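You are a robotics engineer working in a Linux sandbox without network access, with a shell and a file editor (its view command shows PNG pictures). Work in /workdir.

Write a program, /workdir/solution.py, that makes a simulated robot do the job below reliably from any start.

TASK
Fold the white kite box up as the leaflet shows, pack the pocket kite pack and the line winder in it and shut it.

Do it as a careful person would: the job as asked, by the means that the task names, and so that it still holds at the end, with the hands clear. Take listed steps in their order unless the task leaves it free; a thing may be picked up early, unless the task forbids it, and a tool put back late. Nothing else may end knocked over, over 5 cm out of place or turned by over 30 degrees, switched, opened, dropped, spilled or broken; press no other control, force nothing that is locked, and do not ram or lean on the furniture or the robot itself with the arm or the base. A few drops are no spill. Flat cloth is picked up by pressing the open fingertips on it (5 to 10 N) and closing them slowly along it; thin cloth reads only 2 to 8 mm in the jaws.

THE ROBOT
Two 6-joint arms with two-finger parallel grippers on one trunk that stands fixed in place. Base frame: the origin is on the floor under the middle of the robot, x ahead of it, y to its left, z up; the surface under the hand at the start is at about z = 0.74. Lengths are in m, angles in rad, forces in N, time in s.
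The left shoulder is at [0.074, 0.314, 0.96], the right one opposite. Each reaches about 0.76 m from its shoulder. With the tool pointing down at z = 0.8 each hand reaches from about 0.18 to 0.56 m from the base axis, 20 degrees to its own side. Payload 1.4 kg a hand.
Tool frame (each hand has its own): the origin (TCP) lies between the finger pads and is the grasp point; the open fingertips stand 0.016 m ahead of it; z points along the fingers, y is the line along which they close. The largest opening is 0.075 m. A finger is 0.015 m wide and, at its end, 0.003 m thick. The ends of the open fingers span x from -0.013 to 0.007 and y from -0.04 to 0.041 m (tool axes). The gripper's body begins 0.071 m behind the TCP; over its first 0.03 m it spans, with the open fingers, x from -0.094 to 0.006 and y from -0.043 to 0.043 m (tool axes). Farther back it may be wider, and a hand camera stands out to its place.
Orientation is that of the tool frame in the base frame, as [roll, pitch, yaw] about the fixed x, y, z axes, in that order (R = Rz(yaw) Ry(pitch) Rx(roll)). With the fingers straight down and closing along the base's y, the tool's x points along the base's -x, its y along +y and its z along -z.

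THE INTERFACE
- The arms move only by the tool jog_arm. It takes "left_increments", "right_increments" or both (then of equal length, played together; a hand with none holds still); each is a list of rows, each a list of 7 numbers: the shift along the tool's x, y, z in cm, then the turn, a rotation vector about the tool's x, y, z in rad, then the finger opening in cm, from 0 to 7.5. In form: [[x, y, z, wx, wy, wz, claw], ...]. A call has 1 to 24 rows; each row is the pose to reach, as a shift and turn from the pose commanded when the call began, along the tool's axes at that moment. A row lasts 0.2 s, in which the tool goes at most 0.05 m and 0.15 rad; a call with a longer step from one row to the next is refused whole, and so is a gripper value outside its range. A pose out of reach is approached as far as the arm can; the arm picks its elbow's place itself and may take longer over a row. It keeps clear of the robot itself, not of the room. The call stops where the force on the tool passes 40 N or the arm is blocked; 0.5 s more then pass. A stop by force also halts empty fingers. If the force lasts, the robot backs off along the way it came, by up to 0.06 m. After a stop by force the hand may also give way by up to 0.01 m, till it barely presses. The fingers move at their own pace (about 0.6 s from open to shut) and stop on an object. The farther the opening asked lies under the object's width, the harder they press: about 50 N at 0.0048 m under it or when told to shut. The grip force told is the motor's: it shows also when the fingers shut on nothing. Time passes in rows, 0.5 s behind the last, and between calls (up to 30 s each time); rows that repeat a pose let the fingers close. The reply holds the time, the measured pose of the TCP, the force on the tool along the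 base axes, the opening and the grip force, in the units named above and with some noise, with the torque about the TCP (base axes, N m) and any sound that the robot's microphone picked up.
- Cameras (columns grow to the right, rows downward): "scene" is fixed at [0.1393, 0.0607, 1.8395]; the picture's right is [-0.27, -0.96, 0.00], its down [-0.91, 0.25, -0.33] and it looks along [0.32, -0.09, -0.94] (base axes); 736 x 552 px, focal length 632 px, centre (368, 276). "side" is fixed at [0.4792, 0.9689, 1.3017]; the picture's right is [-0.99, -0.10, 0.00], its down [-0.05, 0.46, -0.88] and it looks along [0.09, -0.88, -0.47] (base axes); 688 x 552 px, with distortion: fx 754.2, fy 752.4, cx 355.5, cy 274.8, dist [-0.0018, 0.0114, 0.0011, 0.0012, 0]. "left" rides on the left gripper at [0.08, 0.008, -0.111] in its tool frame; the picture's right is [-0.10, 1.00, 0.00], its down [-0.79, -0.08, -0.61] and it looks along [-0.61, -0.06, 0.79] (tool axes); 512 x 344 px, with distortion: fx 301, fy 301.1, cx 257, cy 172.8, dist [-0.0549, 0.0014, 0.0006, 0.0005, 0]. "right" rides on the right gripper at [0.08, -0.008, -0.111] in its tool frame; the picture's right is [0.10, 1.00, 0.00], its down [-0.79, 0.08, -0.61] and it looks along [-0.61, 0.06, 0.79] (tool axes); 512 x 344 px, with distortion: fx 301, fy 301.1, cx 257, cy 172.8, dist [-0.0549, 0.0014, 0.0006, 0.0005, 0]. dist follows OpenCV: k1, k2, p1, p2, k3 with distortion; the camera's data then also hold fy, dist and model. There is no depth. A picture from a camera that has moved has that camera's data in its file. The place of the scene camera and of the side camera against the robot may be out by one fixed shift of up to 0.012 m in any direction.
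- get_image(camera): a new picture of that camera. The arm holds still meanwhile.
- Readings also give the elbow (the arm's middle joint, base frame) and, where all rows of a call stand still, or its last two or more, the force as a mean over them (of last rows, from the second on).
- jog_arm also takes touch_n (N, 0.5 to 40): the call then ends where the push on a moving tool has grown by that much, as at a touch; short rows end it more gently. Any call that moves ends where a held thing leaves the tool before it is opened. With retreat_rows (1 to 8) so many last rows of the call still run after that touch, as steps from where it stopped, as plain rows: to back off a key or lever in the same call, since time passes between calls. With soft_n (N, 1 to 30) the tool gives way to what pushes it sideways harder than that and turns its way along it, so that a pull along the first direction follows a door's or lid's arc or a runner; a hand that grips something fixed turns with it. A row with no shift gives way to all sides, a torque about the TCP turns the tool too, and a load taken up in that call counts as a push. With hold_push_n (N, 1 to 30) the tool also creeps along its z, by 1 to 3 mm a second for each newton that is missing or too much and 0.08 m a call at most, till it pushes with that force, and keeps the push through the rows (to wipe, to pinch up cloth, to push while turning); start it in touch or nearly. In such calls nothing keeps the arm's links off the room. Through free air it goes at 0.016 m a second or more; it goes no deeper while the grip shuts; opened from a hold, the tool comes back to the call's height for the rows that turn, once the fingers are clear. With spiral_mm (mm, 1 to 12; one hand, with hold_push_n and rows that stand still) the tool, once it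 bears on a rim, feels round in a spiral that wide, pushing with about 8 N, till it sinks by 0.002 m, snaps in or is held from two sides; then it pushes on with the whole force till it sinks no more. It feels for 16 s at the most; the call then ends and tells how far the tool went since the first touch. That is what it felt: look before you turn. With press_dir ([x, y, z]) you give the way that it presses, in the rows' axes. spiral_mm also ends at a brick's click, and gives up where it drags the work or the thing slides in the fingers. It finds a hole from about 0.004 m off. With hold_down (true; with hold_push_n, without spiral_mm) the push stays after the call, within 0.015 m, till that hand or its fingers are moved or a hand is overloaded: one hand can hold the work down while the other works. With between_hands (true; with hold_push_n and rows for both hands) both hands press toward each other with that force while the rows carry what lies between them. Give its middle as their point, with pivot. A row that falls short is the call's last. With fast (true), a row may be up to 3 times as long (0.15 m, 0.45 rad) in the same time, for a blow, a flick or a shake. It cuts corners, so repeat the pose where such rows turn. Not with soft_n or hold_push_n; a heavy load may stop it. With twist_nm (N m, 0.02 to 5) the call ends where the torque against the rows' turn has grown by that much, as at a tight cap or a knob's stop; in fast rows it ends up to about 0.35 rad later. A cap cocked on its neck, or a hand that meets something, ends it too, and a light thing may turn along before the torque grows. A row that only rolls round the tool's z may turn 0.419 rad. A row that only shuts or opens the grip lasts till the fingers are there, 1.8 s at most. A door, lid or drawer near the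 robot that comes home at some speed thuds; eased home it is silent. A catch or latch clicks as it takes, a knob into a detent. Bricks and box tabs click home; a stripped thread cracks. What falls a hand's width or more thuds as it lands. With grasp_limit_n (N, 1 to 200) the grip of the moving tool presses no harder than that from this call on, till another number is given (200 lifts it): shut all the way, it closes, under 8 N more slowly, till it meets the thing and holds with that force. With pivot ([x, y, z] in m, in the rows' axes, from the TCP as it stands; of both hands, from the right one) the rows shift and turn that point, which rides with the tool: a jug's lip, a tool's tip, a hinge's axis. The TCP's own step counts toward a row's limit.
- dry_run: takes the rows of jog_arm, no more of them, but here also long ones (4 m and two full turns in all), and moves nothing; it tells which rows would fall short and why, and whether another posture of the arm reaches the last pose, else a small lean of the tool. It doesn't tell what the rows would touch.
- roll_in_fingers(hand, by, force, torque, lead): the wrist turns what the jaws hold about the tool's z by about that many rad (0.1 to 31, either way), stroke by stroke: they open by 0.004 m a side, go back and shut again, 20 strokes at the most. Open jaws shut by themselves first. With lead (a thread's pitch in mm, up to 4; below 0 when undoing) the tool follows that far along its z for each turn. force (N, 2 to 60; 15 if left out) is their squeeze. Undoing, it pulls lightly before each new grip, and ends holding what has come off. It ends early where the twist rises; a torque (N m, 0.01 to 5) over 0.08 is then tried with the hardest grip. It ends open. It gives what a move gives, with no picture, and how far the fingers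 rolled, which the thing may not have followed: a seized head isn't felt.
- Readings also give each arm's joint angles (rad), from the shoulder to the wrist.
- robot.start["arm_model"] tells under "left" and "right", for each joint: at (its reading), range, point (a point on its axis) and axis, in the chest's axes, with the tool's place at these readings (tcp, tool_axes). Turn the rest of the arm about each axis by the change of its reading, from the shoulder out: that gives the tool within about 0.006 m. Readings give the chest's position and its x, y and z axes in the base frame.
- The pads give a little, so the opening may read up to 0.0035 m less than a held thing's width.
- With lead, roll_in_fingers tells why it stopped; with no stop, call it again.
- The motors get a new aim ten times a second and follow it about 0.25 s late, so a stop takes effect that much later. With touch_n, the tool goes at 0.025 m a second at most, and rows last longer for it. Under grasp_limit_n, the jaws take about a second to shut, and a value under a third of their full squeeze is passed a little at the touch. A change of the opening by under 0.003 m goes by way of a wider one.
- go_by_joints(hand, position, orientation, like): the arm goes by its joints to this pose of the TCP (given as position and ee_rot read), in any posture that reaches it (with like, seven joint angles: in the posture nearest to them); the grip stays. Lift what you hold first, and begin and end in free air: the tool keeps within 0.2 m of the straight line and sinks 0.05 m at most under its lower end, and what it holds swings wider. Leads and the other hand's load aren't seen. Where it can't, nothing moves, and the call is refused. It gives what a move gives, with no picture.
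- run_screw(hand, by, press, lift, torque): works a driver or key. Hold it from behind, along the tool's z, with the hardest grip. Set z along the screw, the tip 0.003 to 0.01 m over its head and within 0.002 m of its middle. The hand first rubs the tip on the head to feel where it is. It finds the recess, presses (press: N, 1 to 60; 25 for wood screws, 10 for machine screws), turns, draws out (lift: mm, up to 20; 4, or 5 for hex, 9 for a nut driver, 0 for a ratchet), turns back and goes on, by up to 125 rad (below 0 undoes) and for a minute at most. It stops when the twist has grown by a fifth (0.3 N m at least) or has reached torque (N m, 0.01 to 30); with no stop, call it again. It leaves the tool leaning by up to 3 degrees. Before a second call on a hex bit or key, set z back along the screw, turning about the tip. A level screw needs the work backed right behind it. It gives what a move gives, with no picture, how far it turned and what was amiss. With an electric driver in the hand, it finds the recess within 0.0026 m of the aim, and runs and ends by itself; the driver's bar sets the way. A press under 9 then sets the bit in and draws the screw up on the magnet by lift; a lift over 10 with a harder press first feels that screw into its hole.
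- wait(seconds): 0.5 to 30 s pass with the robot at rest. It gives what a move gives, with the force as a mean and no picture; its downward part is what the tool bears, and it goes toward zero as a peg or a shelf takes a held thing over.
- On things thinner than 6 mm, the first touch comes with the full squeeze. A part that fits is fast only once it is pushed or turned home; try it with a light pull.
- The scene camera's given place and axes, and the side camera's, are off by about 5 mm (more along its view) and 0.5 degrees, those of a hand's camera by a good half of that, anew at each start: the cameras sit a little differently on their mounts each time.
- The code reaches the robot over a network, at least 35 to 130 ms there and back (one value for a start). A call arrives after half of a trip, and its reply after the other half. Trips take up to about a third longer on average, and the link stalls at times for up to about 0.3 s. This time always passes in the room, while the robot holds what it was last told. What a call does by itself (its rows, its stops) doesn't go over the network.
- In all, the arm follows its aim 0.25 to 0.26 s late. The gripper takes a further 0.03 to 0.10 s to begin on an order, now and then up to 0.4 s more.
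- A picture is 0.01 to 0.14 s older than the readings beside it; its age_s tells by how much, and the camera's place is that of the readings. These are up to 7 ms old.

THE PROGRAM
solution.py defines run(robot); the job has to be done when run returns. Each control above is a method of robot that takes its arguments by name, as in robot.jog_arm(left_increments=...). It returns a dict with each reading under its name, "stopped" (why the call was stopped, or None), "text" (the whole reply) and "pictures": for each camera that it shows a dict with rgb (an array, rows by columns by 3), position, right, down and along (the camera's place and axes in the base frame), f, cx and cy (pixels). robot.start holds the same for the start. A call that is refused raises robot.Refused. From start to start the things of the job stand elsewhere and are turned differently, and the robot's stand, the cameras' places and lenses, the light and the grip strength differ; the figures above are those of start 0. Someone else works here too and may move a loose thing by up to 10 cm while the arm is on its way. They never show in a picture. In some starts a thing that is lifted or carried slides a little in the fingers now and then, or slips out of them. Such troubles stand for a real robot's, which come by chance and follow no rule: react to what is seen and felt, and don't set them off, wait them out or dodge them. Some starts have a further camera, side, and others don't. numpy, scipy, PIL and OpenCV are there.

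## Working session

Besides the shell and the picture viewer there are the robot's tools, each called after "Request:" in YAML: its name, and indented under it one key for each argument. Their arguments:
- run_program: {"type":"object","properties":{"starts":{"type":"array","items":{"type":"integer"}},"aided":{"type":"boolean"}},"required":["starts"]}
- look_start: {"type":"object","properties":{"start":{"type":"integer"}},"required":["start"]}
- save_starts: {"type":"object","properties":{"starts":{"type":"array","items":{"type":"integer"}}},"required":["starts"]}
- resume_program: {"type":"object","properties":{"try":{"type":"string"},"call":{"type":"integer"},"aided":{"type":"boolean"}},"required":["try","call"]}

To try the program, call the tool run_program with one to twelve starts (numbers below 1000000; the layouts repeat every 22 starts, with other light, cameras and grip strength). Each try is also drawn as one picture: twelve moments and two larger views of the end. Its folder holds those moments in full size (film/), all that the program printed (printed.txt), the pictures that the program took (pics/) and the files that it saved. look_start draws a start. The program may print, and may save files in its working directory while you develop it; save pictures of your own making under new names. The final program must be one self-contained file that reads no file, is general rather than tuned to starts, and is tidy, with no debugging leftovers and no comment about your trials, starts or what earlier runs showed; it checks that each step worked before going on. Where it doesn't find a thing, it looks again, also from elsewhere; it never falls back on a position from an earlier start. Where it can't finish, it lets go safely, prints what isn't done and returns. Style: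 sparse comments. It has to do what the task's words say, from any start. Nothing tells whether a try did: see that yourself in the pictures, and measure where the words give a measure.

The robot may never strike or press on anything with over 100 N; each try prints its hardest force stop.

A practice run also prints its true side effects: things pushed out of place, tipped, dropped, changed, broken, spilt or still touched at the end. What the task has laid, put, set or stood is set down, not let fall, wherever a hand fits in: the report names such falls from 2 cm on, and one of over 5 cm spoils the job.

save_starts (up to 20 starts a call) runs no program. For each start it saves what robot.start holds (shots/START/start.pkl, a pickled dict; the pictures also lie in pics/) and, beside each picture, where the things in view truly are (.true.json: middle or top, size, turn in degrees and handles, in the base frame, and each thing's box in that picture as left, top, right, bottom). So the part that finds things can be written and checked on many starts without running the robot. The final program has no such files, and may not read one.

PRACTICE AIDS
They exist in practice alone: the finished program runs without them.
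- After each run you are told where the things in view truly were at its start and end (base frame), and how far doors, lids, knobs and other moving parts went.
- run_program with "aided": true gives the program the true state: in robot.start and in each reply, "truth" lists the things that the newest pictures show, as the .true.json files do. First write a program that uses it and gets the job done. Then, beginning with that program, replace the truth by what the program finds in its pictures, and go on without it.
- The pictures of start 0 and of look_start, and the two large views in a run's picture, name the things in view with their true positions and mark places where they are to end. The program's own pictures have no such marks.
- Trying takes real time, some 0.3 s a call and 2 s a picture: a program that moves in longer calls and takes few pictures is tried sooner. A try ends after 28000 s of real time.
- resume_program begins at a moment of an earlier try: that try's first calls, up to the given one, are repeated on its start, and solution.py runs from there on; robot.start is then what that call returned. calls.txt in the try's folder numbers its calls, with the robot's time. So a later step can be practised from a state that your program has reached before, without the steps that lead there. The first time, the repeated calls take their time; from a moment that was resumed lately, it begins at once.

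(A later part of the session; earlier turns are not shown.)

```bash
cd /workdir && cat dev/e_room.py dev/f_sight.py
```

```text
PLATFORM = vec(160, 945)
BACK_OF_ROOM = 675.0
BALL = np.array([unit(v) for v in product((-1, 0, 1), repeat=3) if any(v)])


def arm_balls(arm, T, opening):
    """Balls (x, y, z, radius) that cover the hand and the forearm."""
    finger = ((0, 2, -5, 5), (-4, 3, -18, 9), (-9, 4, -34, 13), (-24, 4, -46, 13), (-10, 9, -62, 18), (-38, 9, -68, 18))
    balls = [(x, s * (opening / 2 + y), z, r) for x, y, z, r in finger for s in (1, -1)]
    balls += [(x, y, -105, 23) for x in (-74, -44, -14) for y in (-25, 25)]
    balls += [(-44, 0, -145, 36), (-44, 0, -185, 40), (88, 0, -132, 32), (35, 0, -140, 16)]
    balls = np.array(balls, float)
    balls[:, :3] = apply(T, balls[:, :3])
    links = arm.kin.links(arm.kin.solve(T @ inverse(TIP))[0])
    elbow, pitch = (apply(links[j], arm.kin.points[j]) for j in (2, 3))
    return np.vstack([balls] + [np.r_[pitch + s * (elbow - pitch), 42] for s in np.linspace(0, 1, 5)])


def room_clearance(balls):
    x, z, r = balls[:, 0], balls[:, 2], balls[:, 3]
    platform = np.hypot(np.maximum(x - PLATFORM[0], 0), np.maximum(z - PLATFORM[1], 0))
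    leaflet = np.hypot(np.maximum(BACK_OF_ROOM - x, 0), np.maximum(z - TABLE - 280, 0))
    return (np.minimum(np.minimum(platform + 15, leaflet), z - TABLE) - r).min()


def ball_gap(a, b):
    return (np.linalg.norm(a[:, None, :3] - b[:, :3], axis=2) - a[:, 3:] - b[:, 3]).min()


def raised(T, height):
    return pose(T[:3, :3], T[:3, 3] + height * EZ)


def backed(T, distance):
    return T @ pose(None, (0, 0, -distance))


def leaning(azimuth, elevation, flip=1):
    """Hand whose wrist lies toward this azimuth from its fingertips; with flip 1 the camera is on top."""
    out = vec(cosd(azimuth), sind(azimuth), 0)
    return frame(-out * cosd(elevation) - EZ * sind(elevation), flip * (EZ * cosd(elevation) - out * sind(elevation)))


class Pilot(Rig):
    """Takes a hand through free air, round the box, the things and the other arm."""

    def __init__(self, robot):
        super().__init__(robot)
        self.box = None
        self.things = {}

    def other(self, arm):
        return self.arms["right" if arm.side > 0 else "left"]

    def clearance(self, arm, poses, opening):
        mate = self.other(arm)
        fixed = arm_balls(mate, mate.aim.T, mate.width)
        balls = np.vstack([arm_balls(arm, T, opening) for T in poses])
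        gaps = [room_clearance(balls), ball_gap(balls, fixed) - 20]
        if self.box is not None:
            gaps.append((self.box.distance(balls[:, :3]) - balls[:, 3]).min())
        for T in self.things.values():
            gaps.append(ball_gap(balls, np.array([np.r_[apply(T, (x, 0, -8)), 30] for x in (-45, -15, 15, 45)])))
        return min(gaps)

    def joint_line(self, arm, A, B):
        a, b = (arm.kin.solve(T @ inverse(TIP))[0] for T in (A, B))
        count = int(max(np.abs(b - a).max() / 0.11, np.linalg.norm(B[:3, 3] - A[:3, 3]) / 35)) + 1
        return [arm.kin.tool(a + (b - a) * k / count) @ TIP for k in range(1, count + 1)]

    def rest_pose(self, arm):
        """Beside the box, which the hand's camera sees from there."""
        return pose(frame((0, -0.7 * arm.side, -1), (-0.2, arm.side, 0)), (385, 225 * arm.side, TABLE + 215))

    def route(self, arm, goal, opening):
        start, best = arm.aim.T, None
        rest = self.rest_pose(arm)
        need = min(18, self.clearance(arm, [start], opening) - 2, self.clearance(arm, [goal], opening) - 2)
        options = [[]] + [[raised(start, a), raised(goal, b)] for a, b in ((40, 40), (90, 0), (0, 90), (90, 90), (150, 150))]
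        options += [[backed(start, a), backed(goal, b)] for a, b in ((60, 0), (0, 60), (60, 60))]
        options += [[out, rest, into] for out in (start, raised(start, 70), backed(start, 70))
                    for into in (goal, raised(goal, 70), backed(goal, 70))]
        for vias in options:
            if min([arm.margin(T) for T in vias], default=1) < 0.03:
                continue
            ends = [start] + vias + [goal]
            path = [T for A, B in zip(ends, ends[1:]) if not np.allclose(A, B) for T in self.joint_line(arm, A, B)]
            gap = self.clearance(arm, path or [goal], opening)
            if gap >= need:
                return path
            if best is None or gap > best[0]:
                best = (gap, path)
        if best[0] < min(need, 0) - 8:
            raise Trouble(f"no free way for the {arm.hand} hand")
        return best[1]

    def travel(self, arm, goal, opening=None, speed=200.0):
        if arm.margin(goal) < 0:
            raise Trouble(f"a pose is out of the {arm.hand} hand's reach")
        grip = {} if opening is None else {"grasp_limit_n": 60}
        for _ in range(3):
            path = self.route(arm, goal, max(opening or 0, arm.width)) or [goal]
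            if self.move({arm: [Step(T, opening) for T in path]}, speed, **grip):
                if grip and abs(arm.width - opening) > 3:
                    self.move({arm: [Step(goal, opening)]}, rest=6)
                return
            self.move({arm: [Step(raised(arm.aim.T, 15))]})
        raise Trouble(f"the {arm.hand} hand is held up on its way")

    def park(self, *arms):
        for arm in arms or self.arms.values():
            if not np.allclose(arm.aim.T, self.rest_pose(arm)):
                self.travel(arm, self.rest_pose(arm))


class Camera:
    """Where a camera is said to be (on its tool or in the room), and how far it truly is from there."""

    def __init__(self, data, arm):
        self.arm, self.error = arm, np.zeros(6)
        self.given = View(data).T if arm is None else inverse(arm.reading) @ View(data).T
        self.spread = np.repeat((0.5, 8) if arm is None else (0.3, 3.5), 3)

    @property
    def mount(self):
        return shifted(self.given, self.error)


class Watcher(Pilot):
    """Calibrates arms and cameras on the flat blank and keeps track of the box and the things."""

    def __init__(self, robot):
        super().__init__(robot)
        self.cameras = {name: Camera(data, self.arms.get(name)) for name, data in robot.start["pictures"].items()
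                        if name in ("scene", *HANDS)}
        self.sightings, self.places, self.seen = [], [], {}

    def shoot(self, name):
        camera, view = self.cameras[name], View(self.robot.get_image(camera=name)["pictures"][name])
        if camera.arm is None:
            view.joints, view.T = None, camera.mount
        else:
            view.joints = camera.arm.bent(camera.arm.kin.solve(view.T @ inverse(camera.given))[0])
            view.T = camera.arm.tool_at(view.joints) @ camera.mount
        for arm in self.arms.values():
            for hull in gripper_hulls(arm.width):
                view.hide(apply(arm.pose @ inverse(TIP), hull), 6)
            if arm is not camera.arm:
                for *middle, radius in arm_balls(arm, arm.pose, arm.width)[18:]:
                    view.hide(middle + 1.1 * radius * BALL)
        return view

    def clear_view(self):
        for arm in self.arms.values():
            self.travel(arm, pose(frame(-EZ, -EX), (230, 560 * arm.side, TABLE + 230)), 0)

    def facing(self, arm, target, azimuth, elevation, roll, distance, above=12.0):
        """Hand pose from which the hand's camera sees the target over the fingers."""
        R = leaning(azimuth, elevation) @ turn(EZ, roll)
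        return pose(R @ turn(EX, -above), target - distance * R[:, 2]) @ inverse(self.cameras[arm.hand].mount) @ TIP

    def spread_poses(self, arm, count):
        """Poses that show the blank and differ widely in their joint angles, in a handy order."""
        target = apply(self.box.T, (0, 50, 0))
        poses = [self.facing(arm, target, *c) for c in product(range(0, 360, 30), (48, 65, 85), range(0, 360, 40), (250, 330))]
        poses = [T for T in poses if arm.margin(T) > 0.2 and room_clearance(arm_balls(arm, T, 0)) > 55]
        joints = np.array([arm.joints_for(T) for T in poses])
        scaled = (joints - joints.mean(0)) / joints.std(0)
        chosen = [np.linalg.norm(scaled, axis=1).argmax()]
        while len(chosen) < count:
            chosen.append(np.linalg.norm(scaled[:, None] - scaled[chosen], axis=2).min(1).argmax())
        now = arm.joints
        while chosen:
            nearest = min(chosen, key=lambda i: np.abs(joints[i] - now).max())
            chosen.remove(nearest)
            now = joints[nearest]
            yield poses[nearest]

    def sight(self, name):
        """Notes where a camera is as seen from the flat blank."""
        view = self.shoot(name)
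        certainty = aim_camera(view, self.box)
        if certainty is not None:
            noise = np.diag(np.repeat((0.01, 0.1) if view.joints is None else (0.07, 0.35), 3) ** 2)
            weight = np.linalg.cholesky(np.linalg.inv(np.linalg.inv(certainty) + noise)).T
            self.sightings.append((name, view.joints, len(self.places) - 1, inverse(self.box.T) @ view.T, weight))
        return certainty is not None

    def calibrate(self, count):
        """Looks at the blank from many poses, then solves for the joints' and the cameras' errors."""
        self.places.append(self.box.T)
        self.sight("scene")
        for arm in self.arms.values():
            home = arm.aim.T
            for T in self.spread_poses(arm, count):
                self.travel(arm, T, 0)
                self.sight(arm.hand)
            self.travel(arm, home)
        self.solve()

    def solve(self):
        arms, cameras = list(self.arms.values()), list(self.cameras.values())
        spread = np.concatenate([(0.15, 0.15, 2.5, 6, 6, 1.5), np.full(12, 2.5)] + [c.spread for c in cameras]
                                + [(3, 30, 30)] * len(self.places))
        middle = pose(None, (0, 0, 919))

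        def take(x):
            trunk, *parts = x[:18 + 6 * len(cameras)].reshape(-1, 6)
            for arm, part in zip(arms, parts):
                arm.offsets, arm.trunk = np.radians(part), shifted(middle, trunk) @ inverse(middle) @ TRUNK
            for camera, part in zip(cameras, parts[2:]):
                camera.error = part.copy()
            return [shifted(T, np.r_[0, 0, d, 0]) for T, d in zip(self.places, x[18 + 6 * len(cameras):].reshape(-1, 3))]

        def misses(x):
            places, out = take(x), [x / spread]
            for name, q, place, seen, weight in self.sightings:
                camera = self.cameras[name]
                E = inverse(places[place] @ seen) @ (camera.mount if q is None else camera.arm.tool_at(q) @ camera.mount)
                out.append(weight @ np.r_[np.degrees(log_rot(E[:3, :3])), E[:3, 3]])
            return np.concatenate(out)

        self.result = least_squares(misses, np.zeros(len(spread)), loss="soft_l1", f_scale=2, x_scale=spread, ftol=1e-4)
        self.box.T = take(self.result.x)[-1]
        for arm in arms:
            arm.aim = Step(arm.pose, arm.aim.opening)

    def off_by(self, arm):
        """How far the fingertips truly are from where they are thought to be, as their camera sees the box."""
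        view, tip = self.shoot(arm.hand), arm.pose[:3, 3]
        thought = view.T
        loose = {name: 1.5 for name in NAMES[1:] if abs(self.box.angle(name)) > 3}
        agree, tried = fit([view], self.box, loose, (0.25, 3), (14, 8, 5, 3, 3))[2]
        return apply(view.T @ inverse(thought), tip) - tip, agree.sum(), tried.sum()

    def look(self, ranges={}, busy=()):
        """Brings the box up to date; hands that are not busy draw back to look at it."""
        self.park(*[arm for arm in self.arms.values() if arm not in busy])
        self.follow([self.shoot("scene")] + [self.shoot(arm.hand) for arm in self.arms.values() if arm not in busy], ranges)

    def follow(self, views, ranges):
        """Starts from what the last stroke should have done; failing that, from what was before, and farther afield."""
        homes, before, best = [view.T for view in views], Box(self.box.T, self.seen), (None, -1)
        for guess, span in product((self.box, before), ((24, 8), (120, 45))):
            for view, home in zip(views, homes):
                view.T = home
            best = max(best, track(views, guess, ranges, *span), key=lambda found: found[1])
            if best[1] > 0.6:
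                break
        if best[1] < 0.3:
            raise Trouble("the box is not seen where it should be")
        self.box, self.share = best
        self.seen = self.box.angles

    def find_box(self):
        for _ in range(3):
            view = self.shoot("scene")
            box = find_blank(view)
            if box:
                self.box = fit([view], box, {"turn": 5, "shift": 20}, (0.01, 0.1), (8, 5, 3))[0]
                return
            self.clear_view()
        raise Trouble("the flat box is not found")

    def find(self, name):
        """Looks for a thing on the table: from above with the arms out of the way, then with the hands' cameras."""
        def views():
            yield self.shoot("scene")
            self.clear_view()
            yield self.shoot("scene")
            for arm, y in product(self.arms.values(), (200, 450)):
                self.travel(arm, pose(frame(-EZ, -EX), (330, y * arm.side, TABLE + 240)))
                yield self.shoot(arm.hand)

        for view in views():
            score, T = find_thing(view, name, vec(500, 0, TABLE + SIZES[name][2] / 2), (240, 720), 4, range(0, 360, 8))
            if score > 0.5:
                self.things[name] = self.pin(view, name, T)[1]
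                return view
        raise Trouble(f"the {name} is not found")

    def pin(self, view, name, T, size=12, on_card=False):
        """Refines the pose of a thing that is about at T."""
        yaws = heading(T[:3, 0]) + np.arange(-12, 12.1, 1.5)
        return find_thing(view, name, T[:3, 3], (size, size), 1.5, yaws, on_card)
```

```bash
cd /workdir && cat dev/h_fold.py
```

```text
def ray(angle):
    return vec(0, cosd(angle), sind(angle))


def placed(C, point, R, opening=None, force=(0, 0, 0), finger=0.0):
    """Step in frame C that puts a fingertip, `finger` along the tool's y, on the point."""
    lever = R @ vec(0, finger, 0)
    force = C[:3, :3] @ vec(*force)
    return Step(C @ pose(R, vec(*point) - lever), opening, force, np.cross(C[:3, :3] @ lever / 1000, force))


def tilted(elevation, flip, lean=0.0):
    """Hand that points at a crease from this elevation, its jaws across the crease; lean is toward +x."""
    return frame(-(ray(elevation) * cosd(lean) + EX * sind(lean)), flip * EX)


class Folder(Watcher):
    """The strokes that raise and fold panels."""

    def ease(self, arm, steps):
        """Least distance of a stroke from the joints' limits and from the robot's own body."""
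        margin = min(arm.margin(step.T) for step in steps)
        if margin < 0:
            return margin
        balls = np.vstack([arm_balls(arm, step.T, 0)[12:] for step in steps])
        return min(margin, (room_clearance(balls) + 3) / 60)

    def pick(self, make, *choices, enough=0.3):
        """The first choice that is easy to reach, else the easiest; make gives its arm and steps."""
        ease, _, choice = max((min(self.ease(*make(*c)), enough), -i, c) for i, c in enumerate(product(*choices)))
        if ease < 0:
            raise Trouble("a stroke is out of reach")
        return choice

    def best_flip(self, arm, make):
        return self.pick(lambda flip: (arm, make(flip)), (1, -1))[0]

    def scoop(self, arm, C, length, top=48.0, flips=(1, -1), lean=0.0, inset=9.0, press=17.0):
        """Raises a flat panel: one fingertip presses behind the crease while the other takes the panel's edge,
        rocks it up a little and comes back for a deeper hold."""
        wide = min(75.0, length + inset + 7)

        def step(flip, angle, span, opening, back, height=0.0, inner=press, outer=0.0):
            R = tilted(90 + angle, flip, lean)
            made = placed(C, (0, -back, HALF + height + 7.5 * abs(R[2, 0])), R, opening, (0, 0, -inner), flip * span / 2)
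            made.wrench += placed(C, (0, 0, 0), R, 0, (0, 0, -outer), -flip * span / 2).wrench
            return made

        flip, = self.pick(lambda flip: (arm, [step(flip, a, 60, 0, inset) for a in (0, top)]), flips)
        self.travel(arm, step(flip, -2.5, wide, wide, inset, 40).T, wide)
        self.move({arm: [step(flip, -2.5, wide, wide, inset, 9, 0)]})
        self.move({arm: [step(flip, -3, wide, wide, inset, 0, 0), step(flip, -3, wide, wide, inset, outer=3)]}, 28)
        for angle, back in ((22, inset), (top, 6), (top, 5)):
            if back < inset:
                self.move({arm: [step(flip, -3, wide, wide, back, outer=2)]})
            self.move({arm: [step(flip, -3, length + back - 1, 0, back, outer=2)]}, 25, rest=5, grasp_limit_n=14)
            span = arm.width
            held = span > length - 14
            if held:
                self.move({arm: [step(flip, a, span - a / 12, 0, back - a / 16) for a in np.linspace(0, angle, 4)[1:]]})
                held = arm.width > min(span, length) - 10
            if held and angle == top:
                self.note(self.robot.wait(seconds=3))
            self.move({arm: [step(flip, angle, wide, wide, 5, inner=0.6 * press)]}, 60)
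            if held and angle == top:
                break
        self.move({arm: [step(flip, top, wide, wide, 5, 15, 0), step(flip, top, wide, wide, 0, 65, 0)]})
        return held

    def pinch_fold(self, arm, C, start, end, lean=0.0, radius=34.0):
        """Pinches a raised panel and turns it about its crease."""
        def step(flip, angle, opening, radius=radius, push=0.0):
            return placed(C, radius * ray(angle), tilted(angle, flip, lean), opening, -push * ray(angle))

        first, free = max(start, 42), 0.68 * (end - 17)
        flip = self.best_flip(arm, lambda flip: [step(flip, a, 0) for a in np.linspace(first, end, 5)])
        self.travel(arm, step(flip, first, 55, radius + 50).T, 55)
        self.move({arm: [step(flip, first, 55)]}, 70)
        self.move({arm: [step(flip, first, 0)]}, rest=5, grasp_limit_n=35)
        if arm.width > 0.5:
            self.move({arm: [step(flip, a, 0, push=2) for a in np.linspace(first, end, 12)]}, 80)
            self.note(self.robot.wait(seconds=5))
            self.move({arm: [step(flip, a, 0) for a in np.linspace(end, free, 6)]}, 80)
        else:
            free = first
        self.move({arm: [step(flip, free, 40)]}, rest=2)
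        self.move({arm: [step(flip, free, 40, radius + 55)]})

    def hold(self, arm, T, press=14.0):
        self.travel(arm, raised(T, 45), 0)
        self.move({arm: [Step(raised(T, 7))]})
        self.move({arm: [Step(T), Step(T, 0, -press * EZ)]}, 28)

    def unhold(self, arm, height=70.0):
        T = arm.aim.T
        self.move({arm: [Step(T), Step(raised(T, height))]})

    def rocked(self, tip):
        """The box with its base tipped up about the back crease."""
        hinge = self.box.crease("back")
        return Box(about(hinge[:3, 3], hinge[:3, 0], -tip) @ self.box.T, {**self.box.angles, "back": tip})

    def tip_up(self, arm, end=54.0, free=22.0):
        """Breaks the back wall's crease: one hand keeps that wall flat while the other tips the base up by the front wall."""
        mate, wall = self.other(arm), self.box.angle("front")

        def step(tip, opening=0, radius=34.0):
            angle = wall - max(tip - free, 0) / 6
            return placed(self.rocked(tip).crease("front", 45), radius * ray(angle), tilted(angle, -1, -30), opening)

        self.hold(mate, placed(self.box.crease("back", -30), (0, 13, HALF + 2), tilted(43, 1)).T, 15)
        self.travel(arm, step(0, radius=88).T, 45)
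        self.move({arm: [step(0, 45)]}, 70)
        self.move({arm: [step(0)]}, rest=5, grasp_limit_n=35)
        self.move({arm: [step(tip) for tip in np.linspace(0, end, 7)[1:]]}, 60)
        self.note(self.robot.wait(seconds=3))
        self.move({arm: [step(tip) for tip in np.linspace(end, free, 4)[1:]]}, 60)
        self.let_go(arm, 45, 70)
        T = mate.aim.T
        self.move({mate: [Step(T), Step(backed(raised(T, 25), 50))]})

    def level_base(self, arm):
        """Presses the base onto the table; it rocks up while the lid lies low."""
        def hand(tip, lean, rise=0.0):
            point = apply(self.rocked(tip).T, (30, -10, 3 + rise))
            return pose(self.box.T[:3, :3] @ frame((0, sind(lean), -cosd(lean)), EX), point)

        flat, low = self.box, self.box.angle("back") < 38
        lean, tip = (-16, 24) if low else (10, 0)
        way = [hand(tip, lean, 62), hand(tip, lean, 8), hand(tip / 2, lean / 2, 7), hand(0, 4, 7), hand(0, 4), hand(0, 22)]
        self.box = self.rocked(tip) if low else flat
        self.travel(arm, way[0], 0)
        self.box = flat
        self.move({arm: [Step(T) for T in way[1:4]]}, 80)
        self.move({arm: [Step(way[4]), Step(way[4], 0, -8 * EZ), Step(way[5], 0, -14 * EZ)]}, 28)

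    def push_back_wall(self, arm, along, end, seconds):
        """One hand holds the base while the other gets under the lid and pushes the wall over; it ends alone."""
        C, mate = self.box.crease("back"), self.other(arm)

        def step(flip, radius, angle, elevation, push=0.0, down=0.0):
            return placed(C, radius * ray(angle) + 4 * ray(angle - 90) + along * np.interp(radius, (60, 190), (1, -0.3)) * EX,
                          tilted(elevation, flip), 0,
                          push * ray(angle + 90) - down * EZ)

        def steps(flip):
            under = ((225, 8, 40), (190, 7, 40), (190, 25, 40, 0.5), (175, 45, 40, 1), (140, 58, 40, 1), (90, 58, 38, 1.5))
            return ([step(flip, *row) for row in under] + [step(flip, 54, a, max(38, a - 45), 2.5) for a in (58, 75, 90, 105, 118)],
                    [step(flip, 52, a, 72 + (a - 120) / 4, 2.5, 3 + (a - 120) / 4) for a in np.linspace(120, end, 4)])

        flip = self.best_flip(arm, lambda flip: sum(steps(flip), []))
        first, second = steps(flip)
        self.travel(arm, first[0].T, 0)
        self.move({arm: first + second[:1]}, 70)
        T = mate.aim.T
        self.move({mate: [Step(T), Step(raised(T, 20)), Step(backed(raised(T, 20), 70))]})
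        self.move({mate: [Step(pose(None, 80 * C[:3, 1] * -1) @ mate.aim.T)]})
        self.move({arm: second}, 40)
        self.probe("pushed")
        for push, down in OPT["push"]:
            self.move({arm: [step(flip, 52, end + 4, 79, push, down)]}, 40, rest=3)
            self.probe("pushed")
        self.note(self.robot.wait(seconds=seconds))
        self.move({arm: [step(flip, 56, a, a / 2 + 5) for a in np.linspace(end, 95, 5)] + [step(flip, 60, 70, 45), step(flip, 130, 55, 45)]}, 60)

    def slide(self, goal):
        """Takes the box by its raised front wall and slides it."""
        start, angle = self.box.T, self.box.angle("front")
        grip = inverse(start) @ self.box.crease("front")

        def step(T, along, flip, lean, opening=0, radius=33.0):
            return placed(T @ grip, along * EX + radius * ray(angle), tilted(angle, flip, lean), opening)

        def way(share, arm, *hold):
            stages = [blend(start, goal, s) for s in np.linspace(0, share, 7)]
            return arm, [step(start, *hold, 45, 80)] + [step(T, *hold) for T in stages] + [step(stages[-1], *hold, 30, 80)]

        share, arm, *hold = self.pick(way, (1, 0.7, 0.45), self.arms.values(), (35, -35), (1, -1), (0, 20, -20), enough=0.15)
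        above, *steps, away = way(share, arm, *hold)[1]
        self.park(self.other(arm))
        self.travel(arm, above.T, 45)
        self.move({arm: [Step(steps[0].T, 45)]}, 70)
        self.move({arm: steps[:1]}, rest=5, grasp_limit_n=35)
        self.move({arm: steps}, 70, rest=2)
        self.box = Box(blend(start, goal, share), self.box.angles)
        self.move({arm: [Step(steps[-1].T, 30)]}, rest=3)
        self.move({arm: [away]})

    def fold_ear(self, arm, wall, side, end=152.0):
        """Pushes an ear round with the shut fingers, low down, so that the wall stays as it is."""
        toward, roll, swing = (1, (-18, -12, 2), (-6, 2, 18)) if wall == "front" else (-1, (-60, -60, -60), (3, -8, -38))
        hinge = vec(90 * side, -(56.5 + 15 * cosd(self.box.angle(wall))) * toward, 16)

        def step(angle, radius=36.0, gap=0.0, push=0.0):
            along, ahead = (vec(side * cosd(a), toward * sind(a), 0) for a in (angle, angle + 90))
            R = leaning(90 - side * (90 - np.interp(angle, (0, 60, 150), swing)), 50) @ turn(EZ, np.interp(angle, (0, 60, 150), roll) * side)
            gap += HALF + np.abs(ahead @ R) @ vec(7.5, 3, 0)
            return placed(self.box.T, hinge + radius * along - gap * ahead, R, 0, push * ahead)

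        first = self.box.angle((wall + " ear", side))
        self.travel(arm, raised(backed(step(first, 42, 17).T, 35), 15), 0)
        self.move({arm: [step(first, 42, 15)] + [step(a, push=1) for a in np.linspace(first + 10, end, 10)]}, 60)
        self.probe("ear")
        self.note(self.robot.wait(seconds=4))
        self.move({arm: [step(a) for a in np.linspace(end, 75, 6)] + [Step(backed(step(70).T, 60))]}, 80)

    def hold_base(self, arm, side):
        """Presses the base down near the side wall on this side."""
        self.hold(arm, placed(self.box.crease(("outer", side), -8), (0, -56, HALF + 3), tilted(74, side, 24 * side)).T)

    def stand_wall(self, arm, wall, side, end=92.0):
        """Pinches an ear that is folded in and draws its wall upright by it."""
        C, first = self.box.crease(wall), self.box.angle(wall)
        along, lean = (90 * side, 35) if wall == "back" else (-90 * side, -24)

        def step(angle, opening=0):
            point = along * EX + 18 * ray(angle) + 40 * ray(angle + 90)
            out = ray(angle + lean)
            return placed(C, point, frame(-out, ray(angle + lean + (90 if wall == "back" else -90))), opening)

        self.travel(arm, backed(step(first).T, 65), 28)
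        self.move({arm: [step(first, 28)]}, 70)
        self.move({arm: [step(first)]}, rest=5, grasp_limit_n=35)
        self.move({arm: [step(a) for a in np.linspace(first, end, 4)[1:]]}, 30, rest=2)

    def let_go(self, arm, opening=28, distance=70):
        T = arm.aim.T
        self.move({arm: [Step(T, opening)]}, rest=3)
        self.move({arm: [Step(backed(T, distance))]})

    def roll_side(self, arm, side, prop):
        """Sweeps a side wall up; one finger rolls its inner wall over the ears while the other backs it."""
        C = self.box.crease(("outer", side), -6)

        def step(point, elevation, opening=0.0, lean=29.0, force=(0, 0, 0)):
            return placed(C, point, tilted(elevation, side, lean * side), opening, force, side * opening / 2)

        def face(outer, top, inner, radius):
            slope = outer + top + inner
            return 59 * ray(outer) + 6.8 * ray(outer + top) + radius * ray(slope) + 3 * ray(slope - 90), ray(slope + 90)

        def push(shape, force, *hand):
            point, normal = face(*shape)
            return step(point, *hand, force=force * normal)

        def span(shape, backing):
            point, gap = face(*shape)[0], vec(0, *backing) - face(*shape)[0]
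            return step(point, heading(gap[1:]) + 90, np.linalg.norm(gap))

        self.travel(arm, step((0, 150, 22), 40, 0, 0).T, 0)
        self.move({arm: [step((0, y, z), 40, 0, 0) for y, z in ((135, 6), (130, 2), (111, 2))]}, 40)
        self.move({arm: [push((10, 5, 20, 42), 1, 40, 0, 0), push((25, 8, 22, 34), 1, 42, 0, 5)]}, 60)
        self.move({arm: [Step(arm.aim.T, 64)]}, rest=4)
        self.move({arm: [push((48, 12, 24, 26), 1.5, 44, 64, 12), push((68, 18, 24, 18), 2, 46, 64, 20),
                         push((86, 30, 24, 13), 2.5, 50, 64), push((90, 58, 22, 13), 3, 53, 64)]}, 50)
        if prop:
            self.unhold(self.other(arm))
            self.stand_wall(self.other(arm), "back", -side, 87.5)
        self.move({arm: [push((90, top, 22, 12), 4, 55, 60) for top in (75, 90, 105)]}, 20, rest=3)
        self.move({arm: [push((90, 98, 35, 24), 2.5, 56, 52)]}, 30)
        for shape, backing in (((90, 96, 50, 34), (4, 22)), ((90, 94, 62, 39), (2, 20))):
            self.move({arm: [span(shape, backing)]}, 30)
        clicks = self.clicks
        high, low = (step((0, -3.4, z), 90).T for z in (22, 9))
        for gap in (11, 10.3):
            self.move({arm: [Step(high, arm.width + 3)]}, 30)
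            self.move({arm: [Step(high, 0)]}, rest=5, grasp_limit_n=45)
            self.move({arm: [Step(high, 0, -4 * EZ), Step(high, gap, -4 * EZ), Step(low, gap)]}, 20, rest=2)
            if self.clicks >= clicks + 2:
                break
        self.move({arm: [Step(low, 26 if self.clicks > clicks else 52)]}, rest=3)
        self.move({arm: [Step(raised(low, 80))]})

    def press_top(self, arm, side, v, force=22.0):
        self.hold(arm, self.box.T @ pose(frame(-EZ, side * EX), (88 * side, v, 64)), force)
        self.probe("top")
        self.unhold(arm, 45)

    def drag_plan(self, goal):
        """Two points of the blank on which the hands can slide it as far toward the goal as possible."""
        spots = [(u, v) for u in (-190, -125, 125, 190) for v in (-30, 30)]
        spots += [(u, v) for u in (-60, 60) for v in (-88, 0, 88, 145, 200)] + [(0, 250)]
        now = self.box.T
        whole = abs(wrap(heading(goal[:3, 0]) - heading(now[:3, 0])))
        for share in min(1, 48 / max(whole, 1)) * vec(1, 0.7, 0.45, 0.25):
            stages = [blend(now, goal, s) for s in np.linspace(0, share, 5)]
            for T in stages[1:]:
                T[0, 3] -= max(0, Box(T).corners()[:, 0].max() - BACK_OF_ROOM + 12)
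            choices = {}
            for arm in self.arms.values():
                choices[arm] = []
                for spot in spots:
                    track = [self.pointing(arm, apply(T, (*spot, 3))) for T in stages]
                    if min(T[0, 3] for T in track) > 325 and min(arm.margin(T) for T in track[::2]) > 0.2:
                        choices[arm].append((track, spot))
            best = None
            for a, p in choices[self.arms["left"]]:
                for b, q in choices[self.arms["right"]]:
                    apart = min(A[1, 3] - B[1, 3] for A, B in zip(a, b))
                    score = min(np.hypot(p[0] - q[0], p[1] - q[1]), 300) + 0.3 * apart
                    if apart > 140 and (best is None or score > best[0]):
                        best = (score, dict(zip(self.arms.values(), (a, b))))
            if best:
                return best[1]
        raise Trouble("the hands find no hold to slide the blank")

    def pointing(self, arm, point):
        """Hand over a point of the table, leaning back toward its shoulder where the point is far."""
        out = vec(point[0] - arm.kin.points[0][0], point[1] - arm.kin.points[0][1], 0)
        lean = np.interp(np.linalg.norm(out), (420, 640), (0, 40))
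        return pose(frame(unit(out) * sind(lean) - EZ * cosd(lean), -EX), point)

    def drag(self, tracks, press=7.0):
        """Slides what lies under the fingertips along their tracks."""
        if any(ball_gap(arm_balls(arm, raised(track[0], 40), 0), arm_balls(self.other(arm), self.other(arm).aim.T, 0)) < 60
               for arm, track in tracks.items()):
            self.park()
        for arm, track in tracks.items():
            self.travel(arm, raised(track[0], 40), 0)
        self.move({arm: [Step(raised(track[0], 8))] for arm, track in tracks.items()})
        self.move({arm: [Step(track[0]), Step(track[0], 0, -press * EZ)] for arm, track in tracks.items()}, 28)
        self.move({arm: [Step(B, 0, press * (0.5 * unit(B[:3, 3] - A[:3, 3] + 0.01 * EX) - EZ)) for A, B in zip(track, track[1:])]
                   for arm, track in tracks.items()}, 55)
        self.move({arm: [Step(track[-1], 0, -0.5 * press * EZ), Step(raised(track[-1], 50))] for arm, track in tracks.items()})
```

```bash
cd /workdir && cat dev/i_pack.py dev/j_job.py
```

```text
class Packer(Folder):
    """Packs the things, folds the lid's flaps and shuts the box."""

    def grip(self, arm, T, opening=35, distance=70, force=45):
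        self.travel(arm, backed(T, distance), opening)
        self.move({arm: [Step(T, opening)]}, 70)
        self.move({arm: [Step(T, 0)]}, rest=5, grasp_limit_n=force)

    def nearer(self, T):
        return self.arms["left" if T[1, 3] > 0 else "right"]

    def handy(self, place, clear):
        """Whether a thing there is in easy reach and, if asked, out of the way of the folding."""
        reach = np.hypot(place[0] - 60, abs(place[1]) - 300)
        return reach < 480 and place[0] > 320 and abs(place[1]) > clear

    def set_aside(self, name, clear):
        """Slides a thing to a free and handy part of the table."""
        for _ in range(3):
            view = self.find(name)
            T = self.things[name]
            if self.handy(T[:3, 3], clear):
                return
            (wood,), grid = view.from_above([np.maximum(-view.card, 0) * (1 - view.red)], vec(450, 0, TABLE), (250, 720), 10)
            wood[np.linalg.norm(grid - T[:3, 3], axis=2) < 85] = 1
            room = cv2.distanceTransform((wood > 0.6).astype(np.uint8), cv2.DIST_L2, 3) * 10
            spots = [p for p, r in zip(grid.reshape(-1, 3), room.ravel())
                     if r > 65 and p[1] * T[1, 3] > 0 and p[0] > 350 and self.handy(p + 30 * EX, clear + 25)]
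            if not spots:
                return
            top = raised(T, SIZES[name][2] / 2)[:3, 3]
            goal = min(spots, key=lambda p: np.linalg.norm(p - top))
            arm, corner = self.nearer(T), vec(min(top[0], goal[0] + 60), goal[1], top[2])
            del self.things[name]
            points = np.vstack([np.linspace(top, corner, 5), np.linspace(corner, vec(*goal[:2], top[2]), 3)[1:]])
            self.drag({arm: [self.pointing(arm, p) for p in points]}, 6)
            self.clear_view()

    def take(self, arm, name):
        """Picks a thing up across its width; tells whether it is in the hand."""
        _, width, height = SIZES[name]

        def hand(T, flip):
            return pose(frame(-EZ, flip * T[:3, 0]), (*T[:2, 3], TABLE + height - 12))

        T = self.things[name]
        flip = self.best_flip(arm, lambda flip: [Step(hand(T, flip))])
        self.travel(arm, hand(T, flip) @ pose(None, (30, 0, -100)), 74)
        score, T = self.pin(self.shoot(arm.hand), name, T, 24)
        if score < 0.45:
            return False
        grasp = hand(T, flip)
        self.move({arm: [Step(raised(grasp, 45)), Step(raised(grasp, 18))]})
        self.move({arm: [Step(grasp)]}, 40)
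        self.move({arm: [Step(grasp, 0)]}, rest=6, grasp_limit_n=40)
        if not width - 12 < arm.width < width + 4:
            self.let_go(arm, 74)
            return False
        del self.things[name]
        self.carried = inverse(arm.pose) @ T
        self.move({arm: [Step(raised(grasp, 20)), Step(raised(grasp, 95))]})
        return True

    def put(self, arm, name, v, lean):
        """Sets the held thing down in the box, at v from its middle; tells whether it was still in the hand."""
        _, width, height = SIZES[name]

        def hand(v, rise, lean):
            rise += height - 9 + width / 2 * abs(sind(lean))
            return placed(self.box.T, (0, v, rise), tilted(90 + lean, -arm.side)).T

        way = [hand(v / 4, 85, max(lean, 8)), hand(v / 2, 42, (lean + max(lean, 4)) / 2), hand(v, 20, lean), hand(v, 0, lean)]
        self.travel(arm, way[0], speed=120)
        if arm.width < width - 14:
            return False
        view = self.shoot(arm.hand)
        view.T = hand(0, 0, 0) @ inverse(arm.pose) @ view.T
        score, T = self.pin(view, name, hand(0, 0, 0) @ self.carried, 30, True)
        slid = apply(inverse(hand(0, 0, 0)), T[:3, 3])[0] if score > 0.35 else 0
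        self.probe(f"slid {slid:.0f} score {score:.2f}")
        way = [T @ pose(None, (-slid, 0, 0)) for T in way]
        self.move({arm: [Step(T) for T in way[:3]]}, 60)
        self.move({arm: [Step(way[3]), Step(way[3], None, -2 * EZ)]}, 25)
        self.move({arm: [Step(way[3], arm.width + 9)]}, rest=4)
        self.move({arm: [Step(T) for T in way[2::-1]]}, 70)
        return True

    def on_tuck(self, arm, lid, fold, torque=0.0, pull=0.0):
        side, C = -arm.side, self.box.bent({"lid": lid}).crease("tuck", -34 * arm.side)
        step = placed(C, 25 * ray(fold), tilted(fold, side, 36 * side), 0, -pull * EZ)
        step.wrench[3:] += C[:3, 0] * (torque + 0.025 * pull * cosd(fold))
        return step

    def hold_tuck(self, arm):
        self.grip(arm, self.on_tuck(arm, self.box.angle("lid"), self.box.angle("tuck")).T, 40, 45, 55)

    def fold_tuck(self, arm, end=134.0):
        """Turns the pinched tuck flap over; the lid leans back so that the hand can follow."""
        first, free = self.box.angle("lid"), 0.68 * (end - 17)
        way = np.array([(first, self.box.angle("tuck"), 0, 0), (first, 20, 0.3, 2.5), (0, 50, 0.25, 2.5), (-25, 92, 0.18, 4), (-52, end, 0.2, 3.5)])
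        for a, b in zip(way, way[1:]):
            self.move({arm: [self.on_tuck(arm, *row) for row in np.linspace(a, b, 5)[1:]]}, 60, rest=2)
            self.probe("fold")
        self.note(self.robot.wait(seconds=4))
        self.move({arm: [self.on_tuck(arm, *row) for row in np.linspace(way[-1], (-35, free, 0, 0), 4)[1:]]}, 60)
        self.move({arm: [self.on_tuck(arm, *row) for row in np.linspace((-35, free, 0, 0), (12, free - 10, 0, -2.5), 7)[1:]]}, 60, rest=3)
        self.move({arm: [self.on_tuck(arm, -2, free - 5)]}, 60)
        self.let_go(arm, 34, 55)

    def push_round(self, arm, name, along, radius, end, hand, need, held=None):
        """Pushes a panel round its crease with the shut fingers, a little at a time, as hard as it takes.
        hand and need give the hand's turn and the force at an angle; the other hand may have pinched the lid at held."""
        mate, angle, extra, C = self.other(arm), self.box.angle(name), 0.0, self.box.crease(name, along)

        def crease():
            return C if held is None else mate.pose @ inverse(held) @ C

        def thickness(angle):
            return HALF + np.abs(ray(angle + 90) @ hand(angle)) @ vec(7.5, 3, 0)

        def step(angle, gap=0.0, push=0.0):
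            point = radius * ray(angle) - (gap + thickness(angle)) * ray(angle + 90)
            return placed(crease(), point, hand(angle), 0, push * ray(angle + 86))

        def play(steps, speed):
            paths = {arm: steps}
            if held is not None:
                back = [-0.9 * s.wrench[:3] for s in steps]
                paths[mate] = [Step(held, 0, f, np.cross(s.T[:3, 3] - held[:3, 3], f) / 1300) for s, f in zip(steps, back)]
            self.move(paths, speed, rest=1)

        near = step(angle, 15).T
        self.travel(arm, max(raised(near, 30), backed(near, 40), key=arm.margin), 0)
        play([step(angle, 10)], 70)
        for _ in range(12):
            goal = min(angle + min(22, 1400 / radius), end)
            play([step(a, 0, need(a) + extra) for a in ((angle + goal) / 2, goal)], 50)
            tip = apply(inverse(crease()), arm.pose[:3, 3])[1:]
            angle = goal + wrap(heading(tip) - goal) + np.degrees(thickness(goal) / np.linalg.norm(tip))
            extra = np.clip(extra + np.clip(0.003 * radius * (goal - angle), -2, 1.0), -1, 3)
            self.probe(f"goal {goal:.0f} got {angle:.0f} r {np.linalg.norm(tip):.0f} extra {extra:.1f}")
            if angle > end - 3:
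                break
        self.note(self.robot.wait(seconds=3))
        free = 0.68 * (angle - 17) - min(14, 500 / radius)
        play([step(a) for a in np.linspace(angle, free, 6)] + [Step(backed(step(free, 4).T, 55))], 80)

    def fold_wing(self, arm, end=151.0):
        side = -arm.side
        self.push_round(arm, ("wing", side), 166, 35, end, lambda a: tilted(np.interp(a, (0, 60, 150), (-7, 15, 50)), side, -30 * side),
                        lambda a: np.interp(a, (0, 35, 70, 150), (2, 4.5, 3, 3.8)), self.other(arm).aim.T)

    def lower_lid(self, arm, end=68.0):
        side = -arm.side
        self.push_round(arm, "lid", 36 * side, 92, end,
                        lambda a: tilted(np.interp(a, (0, 68), (-13, 8)), side, np.interp(a, (0, 50), (56, 25)) * side),
                        lambda a: np.interp(a, (-20, 15, 70), (1.5, 3, 2)))

    def hold_rim(self, arm):
        side = -arm.side
        self.hold(arm, placed(self.box.T, (90.5 * side, -22, 65), leaning(90 - 90 * side, 58)).T, 13)

    def shut(self, arm, fold=128.0, reach=29.0):
        """The jaws squeeze lid and tuck flap together over their crease and lower them till the flap is behind
        the front wall; one finger then presses the lid home."""
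        side, C = -arm.side, self.box.crease("lid")

        def step(angle, elevation, opening, gap=0.0, press=0.0):
            R, ahead = tilted(elevation, side, 18 * side), ray(angle + 90)
            gap += HALF + abs(ahead @ R[:, 0]) * 6
            return placed(C, (109.6 - reach) * ray(angle) - gap * ahead, R, opening, press * ahead, -side * opening / 2)

        def astride(angle, fold, press=0.0):
            return angle, angle - 90 + fold / 2, 2 * reach * cosd(fold / 2), 0, press

        def run(*rows, speed=40, **options):
            steps = [step(*row) for a, b in zip(rows, rows[1:]) for row in np.linspace(a, b, 6)[1:]]
            self.move({arm: steps}, speed, rest=2, **options)

        first, free = self.box.angle("lid"), self.box.angle("tuck")
        above = (first, max(astride(first, free)[1], -8), 64, 8, 0)
        self.travel(arm, backed(step(*above).T, 40), 64)
        self.move({arm: [step(*above)]}, 70)
        run(above, astride(first + 5, free), astride(first + 7, 95), astride(first + 7, fold), grasp_limit_n=40)
        self.probe("tuck")
        run(astride(first + 7, fold), astride(56, fold, 1))
        self.probe("over")
        run(astride(56, fold, 1), astride(76, fold, 1.5))
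        self.probe("in")
        run(astride(76, fold, 1.5), (78, 8, 48, 0, 2), (88, 0, 64, 0, 2.5), speed=30)
        self.probe("down")
        self.move({arm: [step(91, 0, 64, press=8)]}, 25)
        self.probe("pressed")
        self.note(self.robot.wait(seconds=6))
        self.move({arm: [step(90, 0, 64), Step(raised(step(90, 0, 64).T, 70))]}, 40)


ACROSS = pose(turn(EZ, 160), (425, 85, TABLE))
SQUARE = pose(turn(EZ, -90), (400, 0, TABLE))


class Job(Packer):
    """The leaflet's steps, each repeated till a look shows it done."""

    def __init__(self, robot):
        super().__init__(robot)
        self.left, self.right = self.arms.values()
        self.broken = False

    def attempts(self, done, what, count=4):
        for attempt in range(count):
            if done():
                return
            yield attempt
        if not done():
            raise Trouble(what)

    def expect(self, name, angle, low, high, busy=()):
        self.box = self.box.bent({name: angle})
        self.look({name: (low, high)}, busy)

    def near(self, goal, distance, angle):
        off = inverse(goal) @ self.box.T
        return np.linalg.norm(off[:2, 3]) < distance and abs(heading(off[:3, 0])) < angle

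    def get_ready(self):
        for arm in self.arms.values():
            self.swing(arm, raised(arm.pose, 2))
        self.clear_view()
        self.find_box()
        self.calibrate(5)
        for name in SIZES:
            self.set_aside(name, 335)
        for _ in self.attempts(lambda: self.near(ACROSS, 14, 5), "the blank does not slide into place", 12):
            self.drag(self.drag_plan(ACROSS))
            self.find_box()
        self.clear_view()
        self.calibrate(9)

    def raise_front(self):
        for _ in self.attempts(lambda: self.box.angle("front") > 14, "the front wall does not rise"):
            self.scoop(self.left, self.box.crease("front", 45), 58.8)
            self.expect("front", 22, 0, 60)
        for attempt in self.attempts(lambda: self.box.angle("front") > 84, "the front wall does not stand", 3):
            self.pinch_fold(self.left, self.box.crease("front", 30), self.box.angle("front"), 159 + 3 * attempt, -20)
            self.box = self.box.bent({"front": 89, ("front ear", 1): -14, ("front ear", -1): -14})
            self.look({"front": (10, 110)})

    def raise_back(self):
        for _ in self.attempts(lambda: self.box.angle("back") > 78, "the back wall does not stand", 5):
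            if not self.broken:
                self.tip_up(self.left)
                self.box = self.box.bent({"back": 22})
            self.level_base(self.left)
            self.look({"back": (0, 85)}, [self.left])
            self.broken = self.box.angle("back") > 13
            if self.broken:
                self.push_back_wall(self.right, 35, 146, 4)
                self.box = self.box.bent({("back ear", 1): -7, ("back ear", -1): -7})
                self.expect("back", 85, 0, 100)
            else:
                self.unhold(self.left)

    def square_up(self, distance=10, angle=4):
        for _ in self.attempts(lambda: self.near(SQUARE, distance, angle), "the box does not slide into place", 6):
            self.slide(SQUARE)
            self.look()

    def hand_at(self, side):
        return self.right if side > 0 else self.left

    def hold_floor(self, arm):
        self.hold(arm, self.box.T @ pose(leaning(90 + arm.side * 90, 70, -1), (-arm.side * 42, -5, 3)))

    def fold_ears(self):
        for side in (1, -1):
            arm, walls = self.hand_at(side), ("front", "back")

            def out():
                return [wall for wall in walls if self.box.angle((wall + " ear", side)) < 79]

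            for attempt in self.attempts(lambda: not out(), "an ear does not stay in"):
                self.hold_floor(self.other(arm))
                for wall in out():
                    self.fold_ear(arm, wall, side, 152 + 4 * attempt)
                    self.box = self.box.bent({(wall + " ear", side): 88})
                self.unhold(self.other(arm))
                self.look({**{wall: (65, 95) for wall in walls}, **{(wall + " ear", side): (-20, 108) for wall in walls}})

    def stand_walls(self):
        for side in (-1, 1):
            arm, low = self.hand_at(side), [wall for wall in ("front", "back") if self.box.angle(wall) < 85]
            if low:
                self.hold_floor(self.other(arm))
                for wall in low:
                    self.stand_wall(arm, wall, side, 93)
                    self.let_go(arm)
                    self.box = self.box.bent({wall: 87})
                self.unhold(self.other(arm))
                self.look({wall: (66, 96) for wall in low})

    def fold_side(self, side):
        arm, mate = self.hand_at(side), self.hand_at(-side)
        outer, top, inner = ((part, side) for part in ("outer", "top", "inner"))
        for _ in self.attempts(lambda: self.box.angle(inner) > 9, "an inner wall does not rise"):
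            self.scoop(arm, self.box.crease(inner, -15), 56.4, 33, (side,), 22 * side)
            self.expect(inner, 15, 0, 45)
        clicks = self.clicks
        self.hold_base(mate, -side)
        prop = self.box.angle("back") < 85 and self.box.angle(("outer", -side)) < 30
        self.roll_side(arm, side, prop)
        self.let_go(mate) if prop else self.unhold(mate)
        self.box = self.box.bent({outer: 89.5, top: 83, inner: 96.5, "back": 87})
        self.look()
        for v in (-10, -30, 2):
            if self.clicks < clicks + 2:
                self.press_top(arm, side, v)
        if self.clicks < clicks + 2:
            raise Trouble("a side wall does not click home")

    def pack(self, name, v, lean):
        for _ in range(4):
            self.set_aside(name, 0)
            arm = self.nearer(self.things[name])
            if self.take(arm, name) and self.put(arm, name, v, lean):
                self.look()
                return
        raise Trouble(f"the {name} is not in the box")

    def fold_flaps(self):
        for arm in (self.right, self.left):
            name = ("wing", -arm.side)
            for attempt in self.attempts(lambda: self.box.angle(name) > 86, "a wing of the lid does not stay folded", 3):
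                self.hold_tuck(self.other(arm))
                self.fold_wing(arm, 152 + 4 * attempt)
                self.let_go(self.other(arm), 34, 45)
                self.expect(name, 91, 0, 115)
        for _ in self.attempts(lambda: self.box.angle("tuck") > 55, "the tuck flap does not stay folded", 3):
            self.hold_tuck(self.right)
            self.hold_rim(self.left)
            self.fold_tuck(self.right)
            self.unhold(self.left)
            self.box = self.box.bent({"tuck": 68, "lid": 0})
            self.look({"lid": (-25, 20), "tuck": (0, 100)})

    def close(self):
        for _ in self.attempts(lambda: self.box.angle("lid") > 28, "the lid does not come down", 3):
            self.hold_rim(self.left)
            self.lower_lid(self.right)
            self.unhold(self.left)
            self.expect("lid", 36, -10, 60)
        for _ in self.attempts(lambda: self.box.angle("lid") + self.box.angle("back") > 174, "the lid does not stay shut", 3):
            self.hold_rim(self.left)
            self.shut(self.right)
            self.unhold(self.left)
            self.box = self.box.bent({"tuck": 87})
            self.expect("lid", 91, 30, 96)

    def steps(self):
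        return [("find and place the blank", self.get_ready),
                ("raise the front wall", self.raise_front),
                ("raise the back wall", self.raise_back),
                ("turn the box", self.square_up),
                ("fold the ears in", self.fold_ears),
                ("stand the long walls up", self.stand_walls),
                ("fold the right side wall", lambda: self.fold_side(1)),
                ("fold the left side wall", lambda: self.fold_side(-1)),
                ("pack the kite pack", lambda: self.pack(PACK, 28, 16)),
                ("pack the line winder", lambda: self.pack(WINDER, -24, -6)),
                ("fold the lid's flaps", self.fold_flaps),
                ("shut the lid", self.close)]
```

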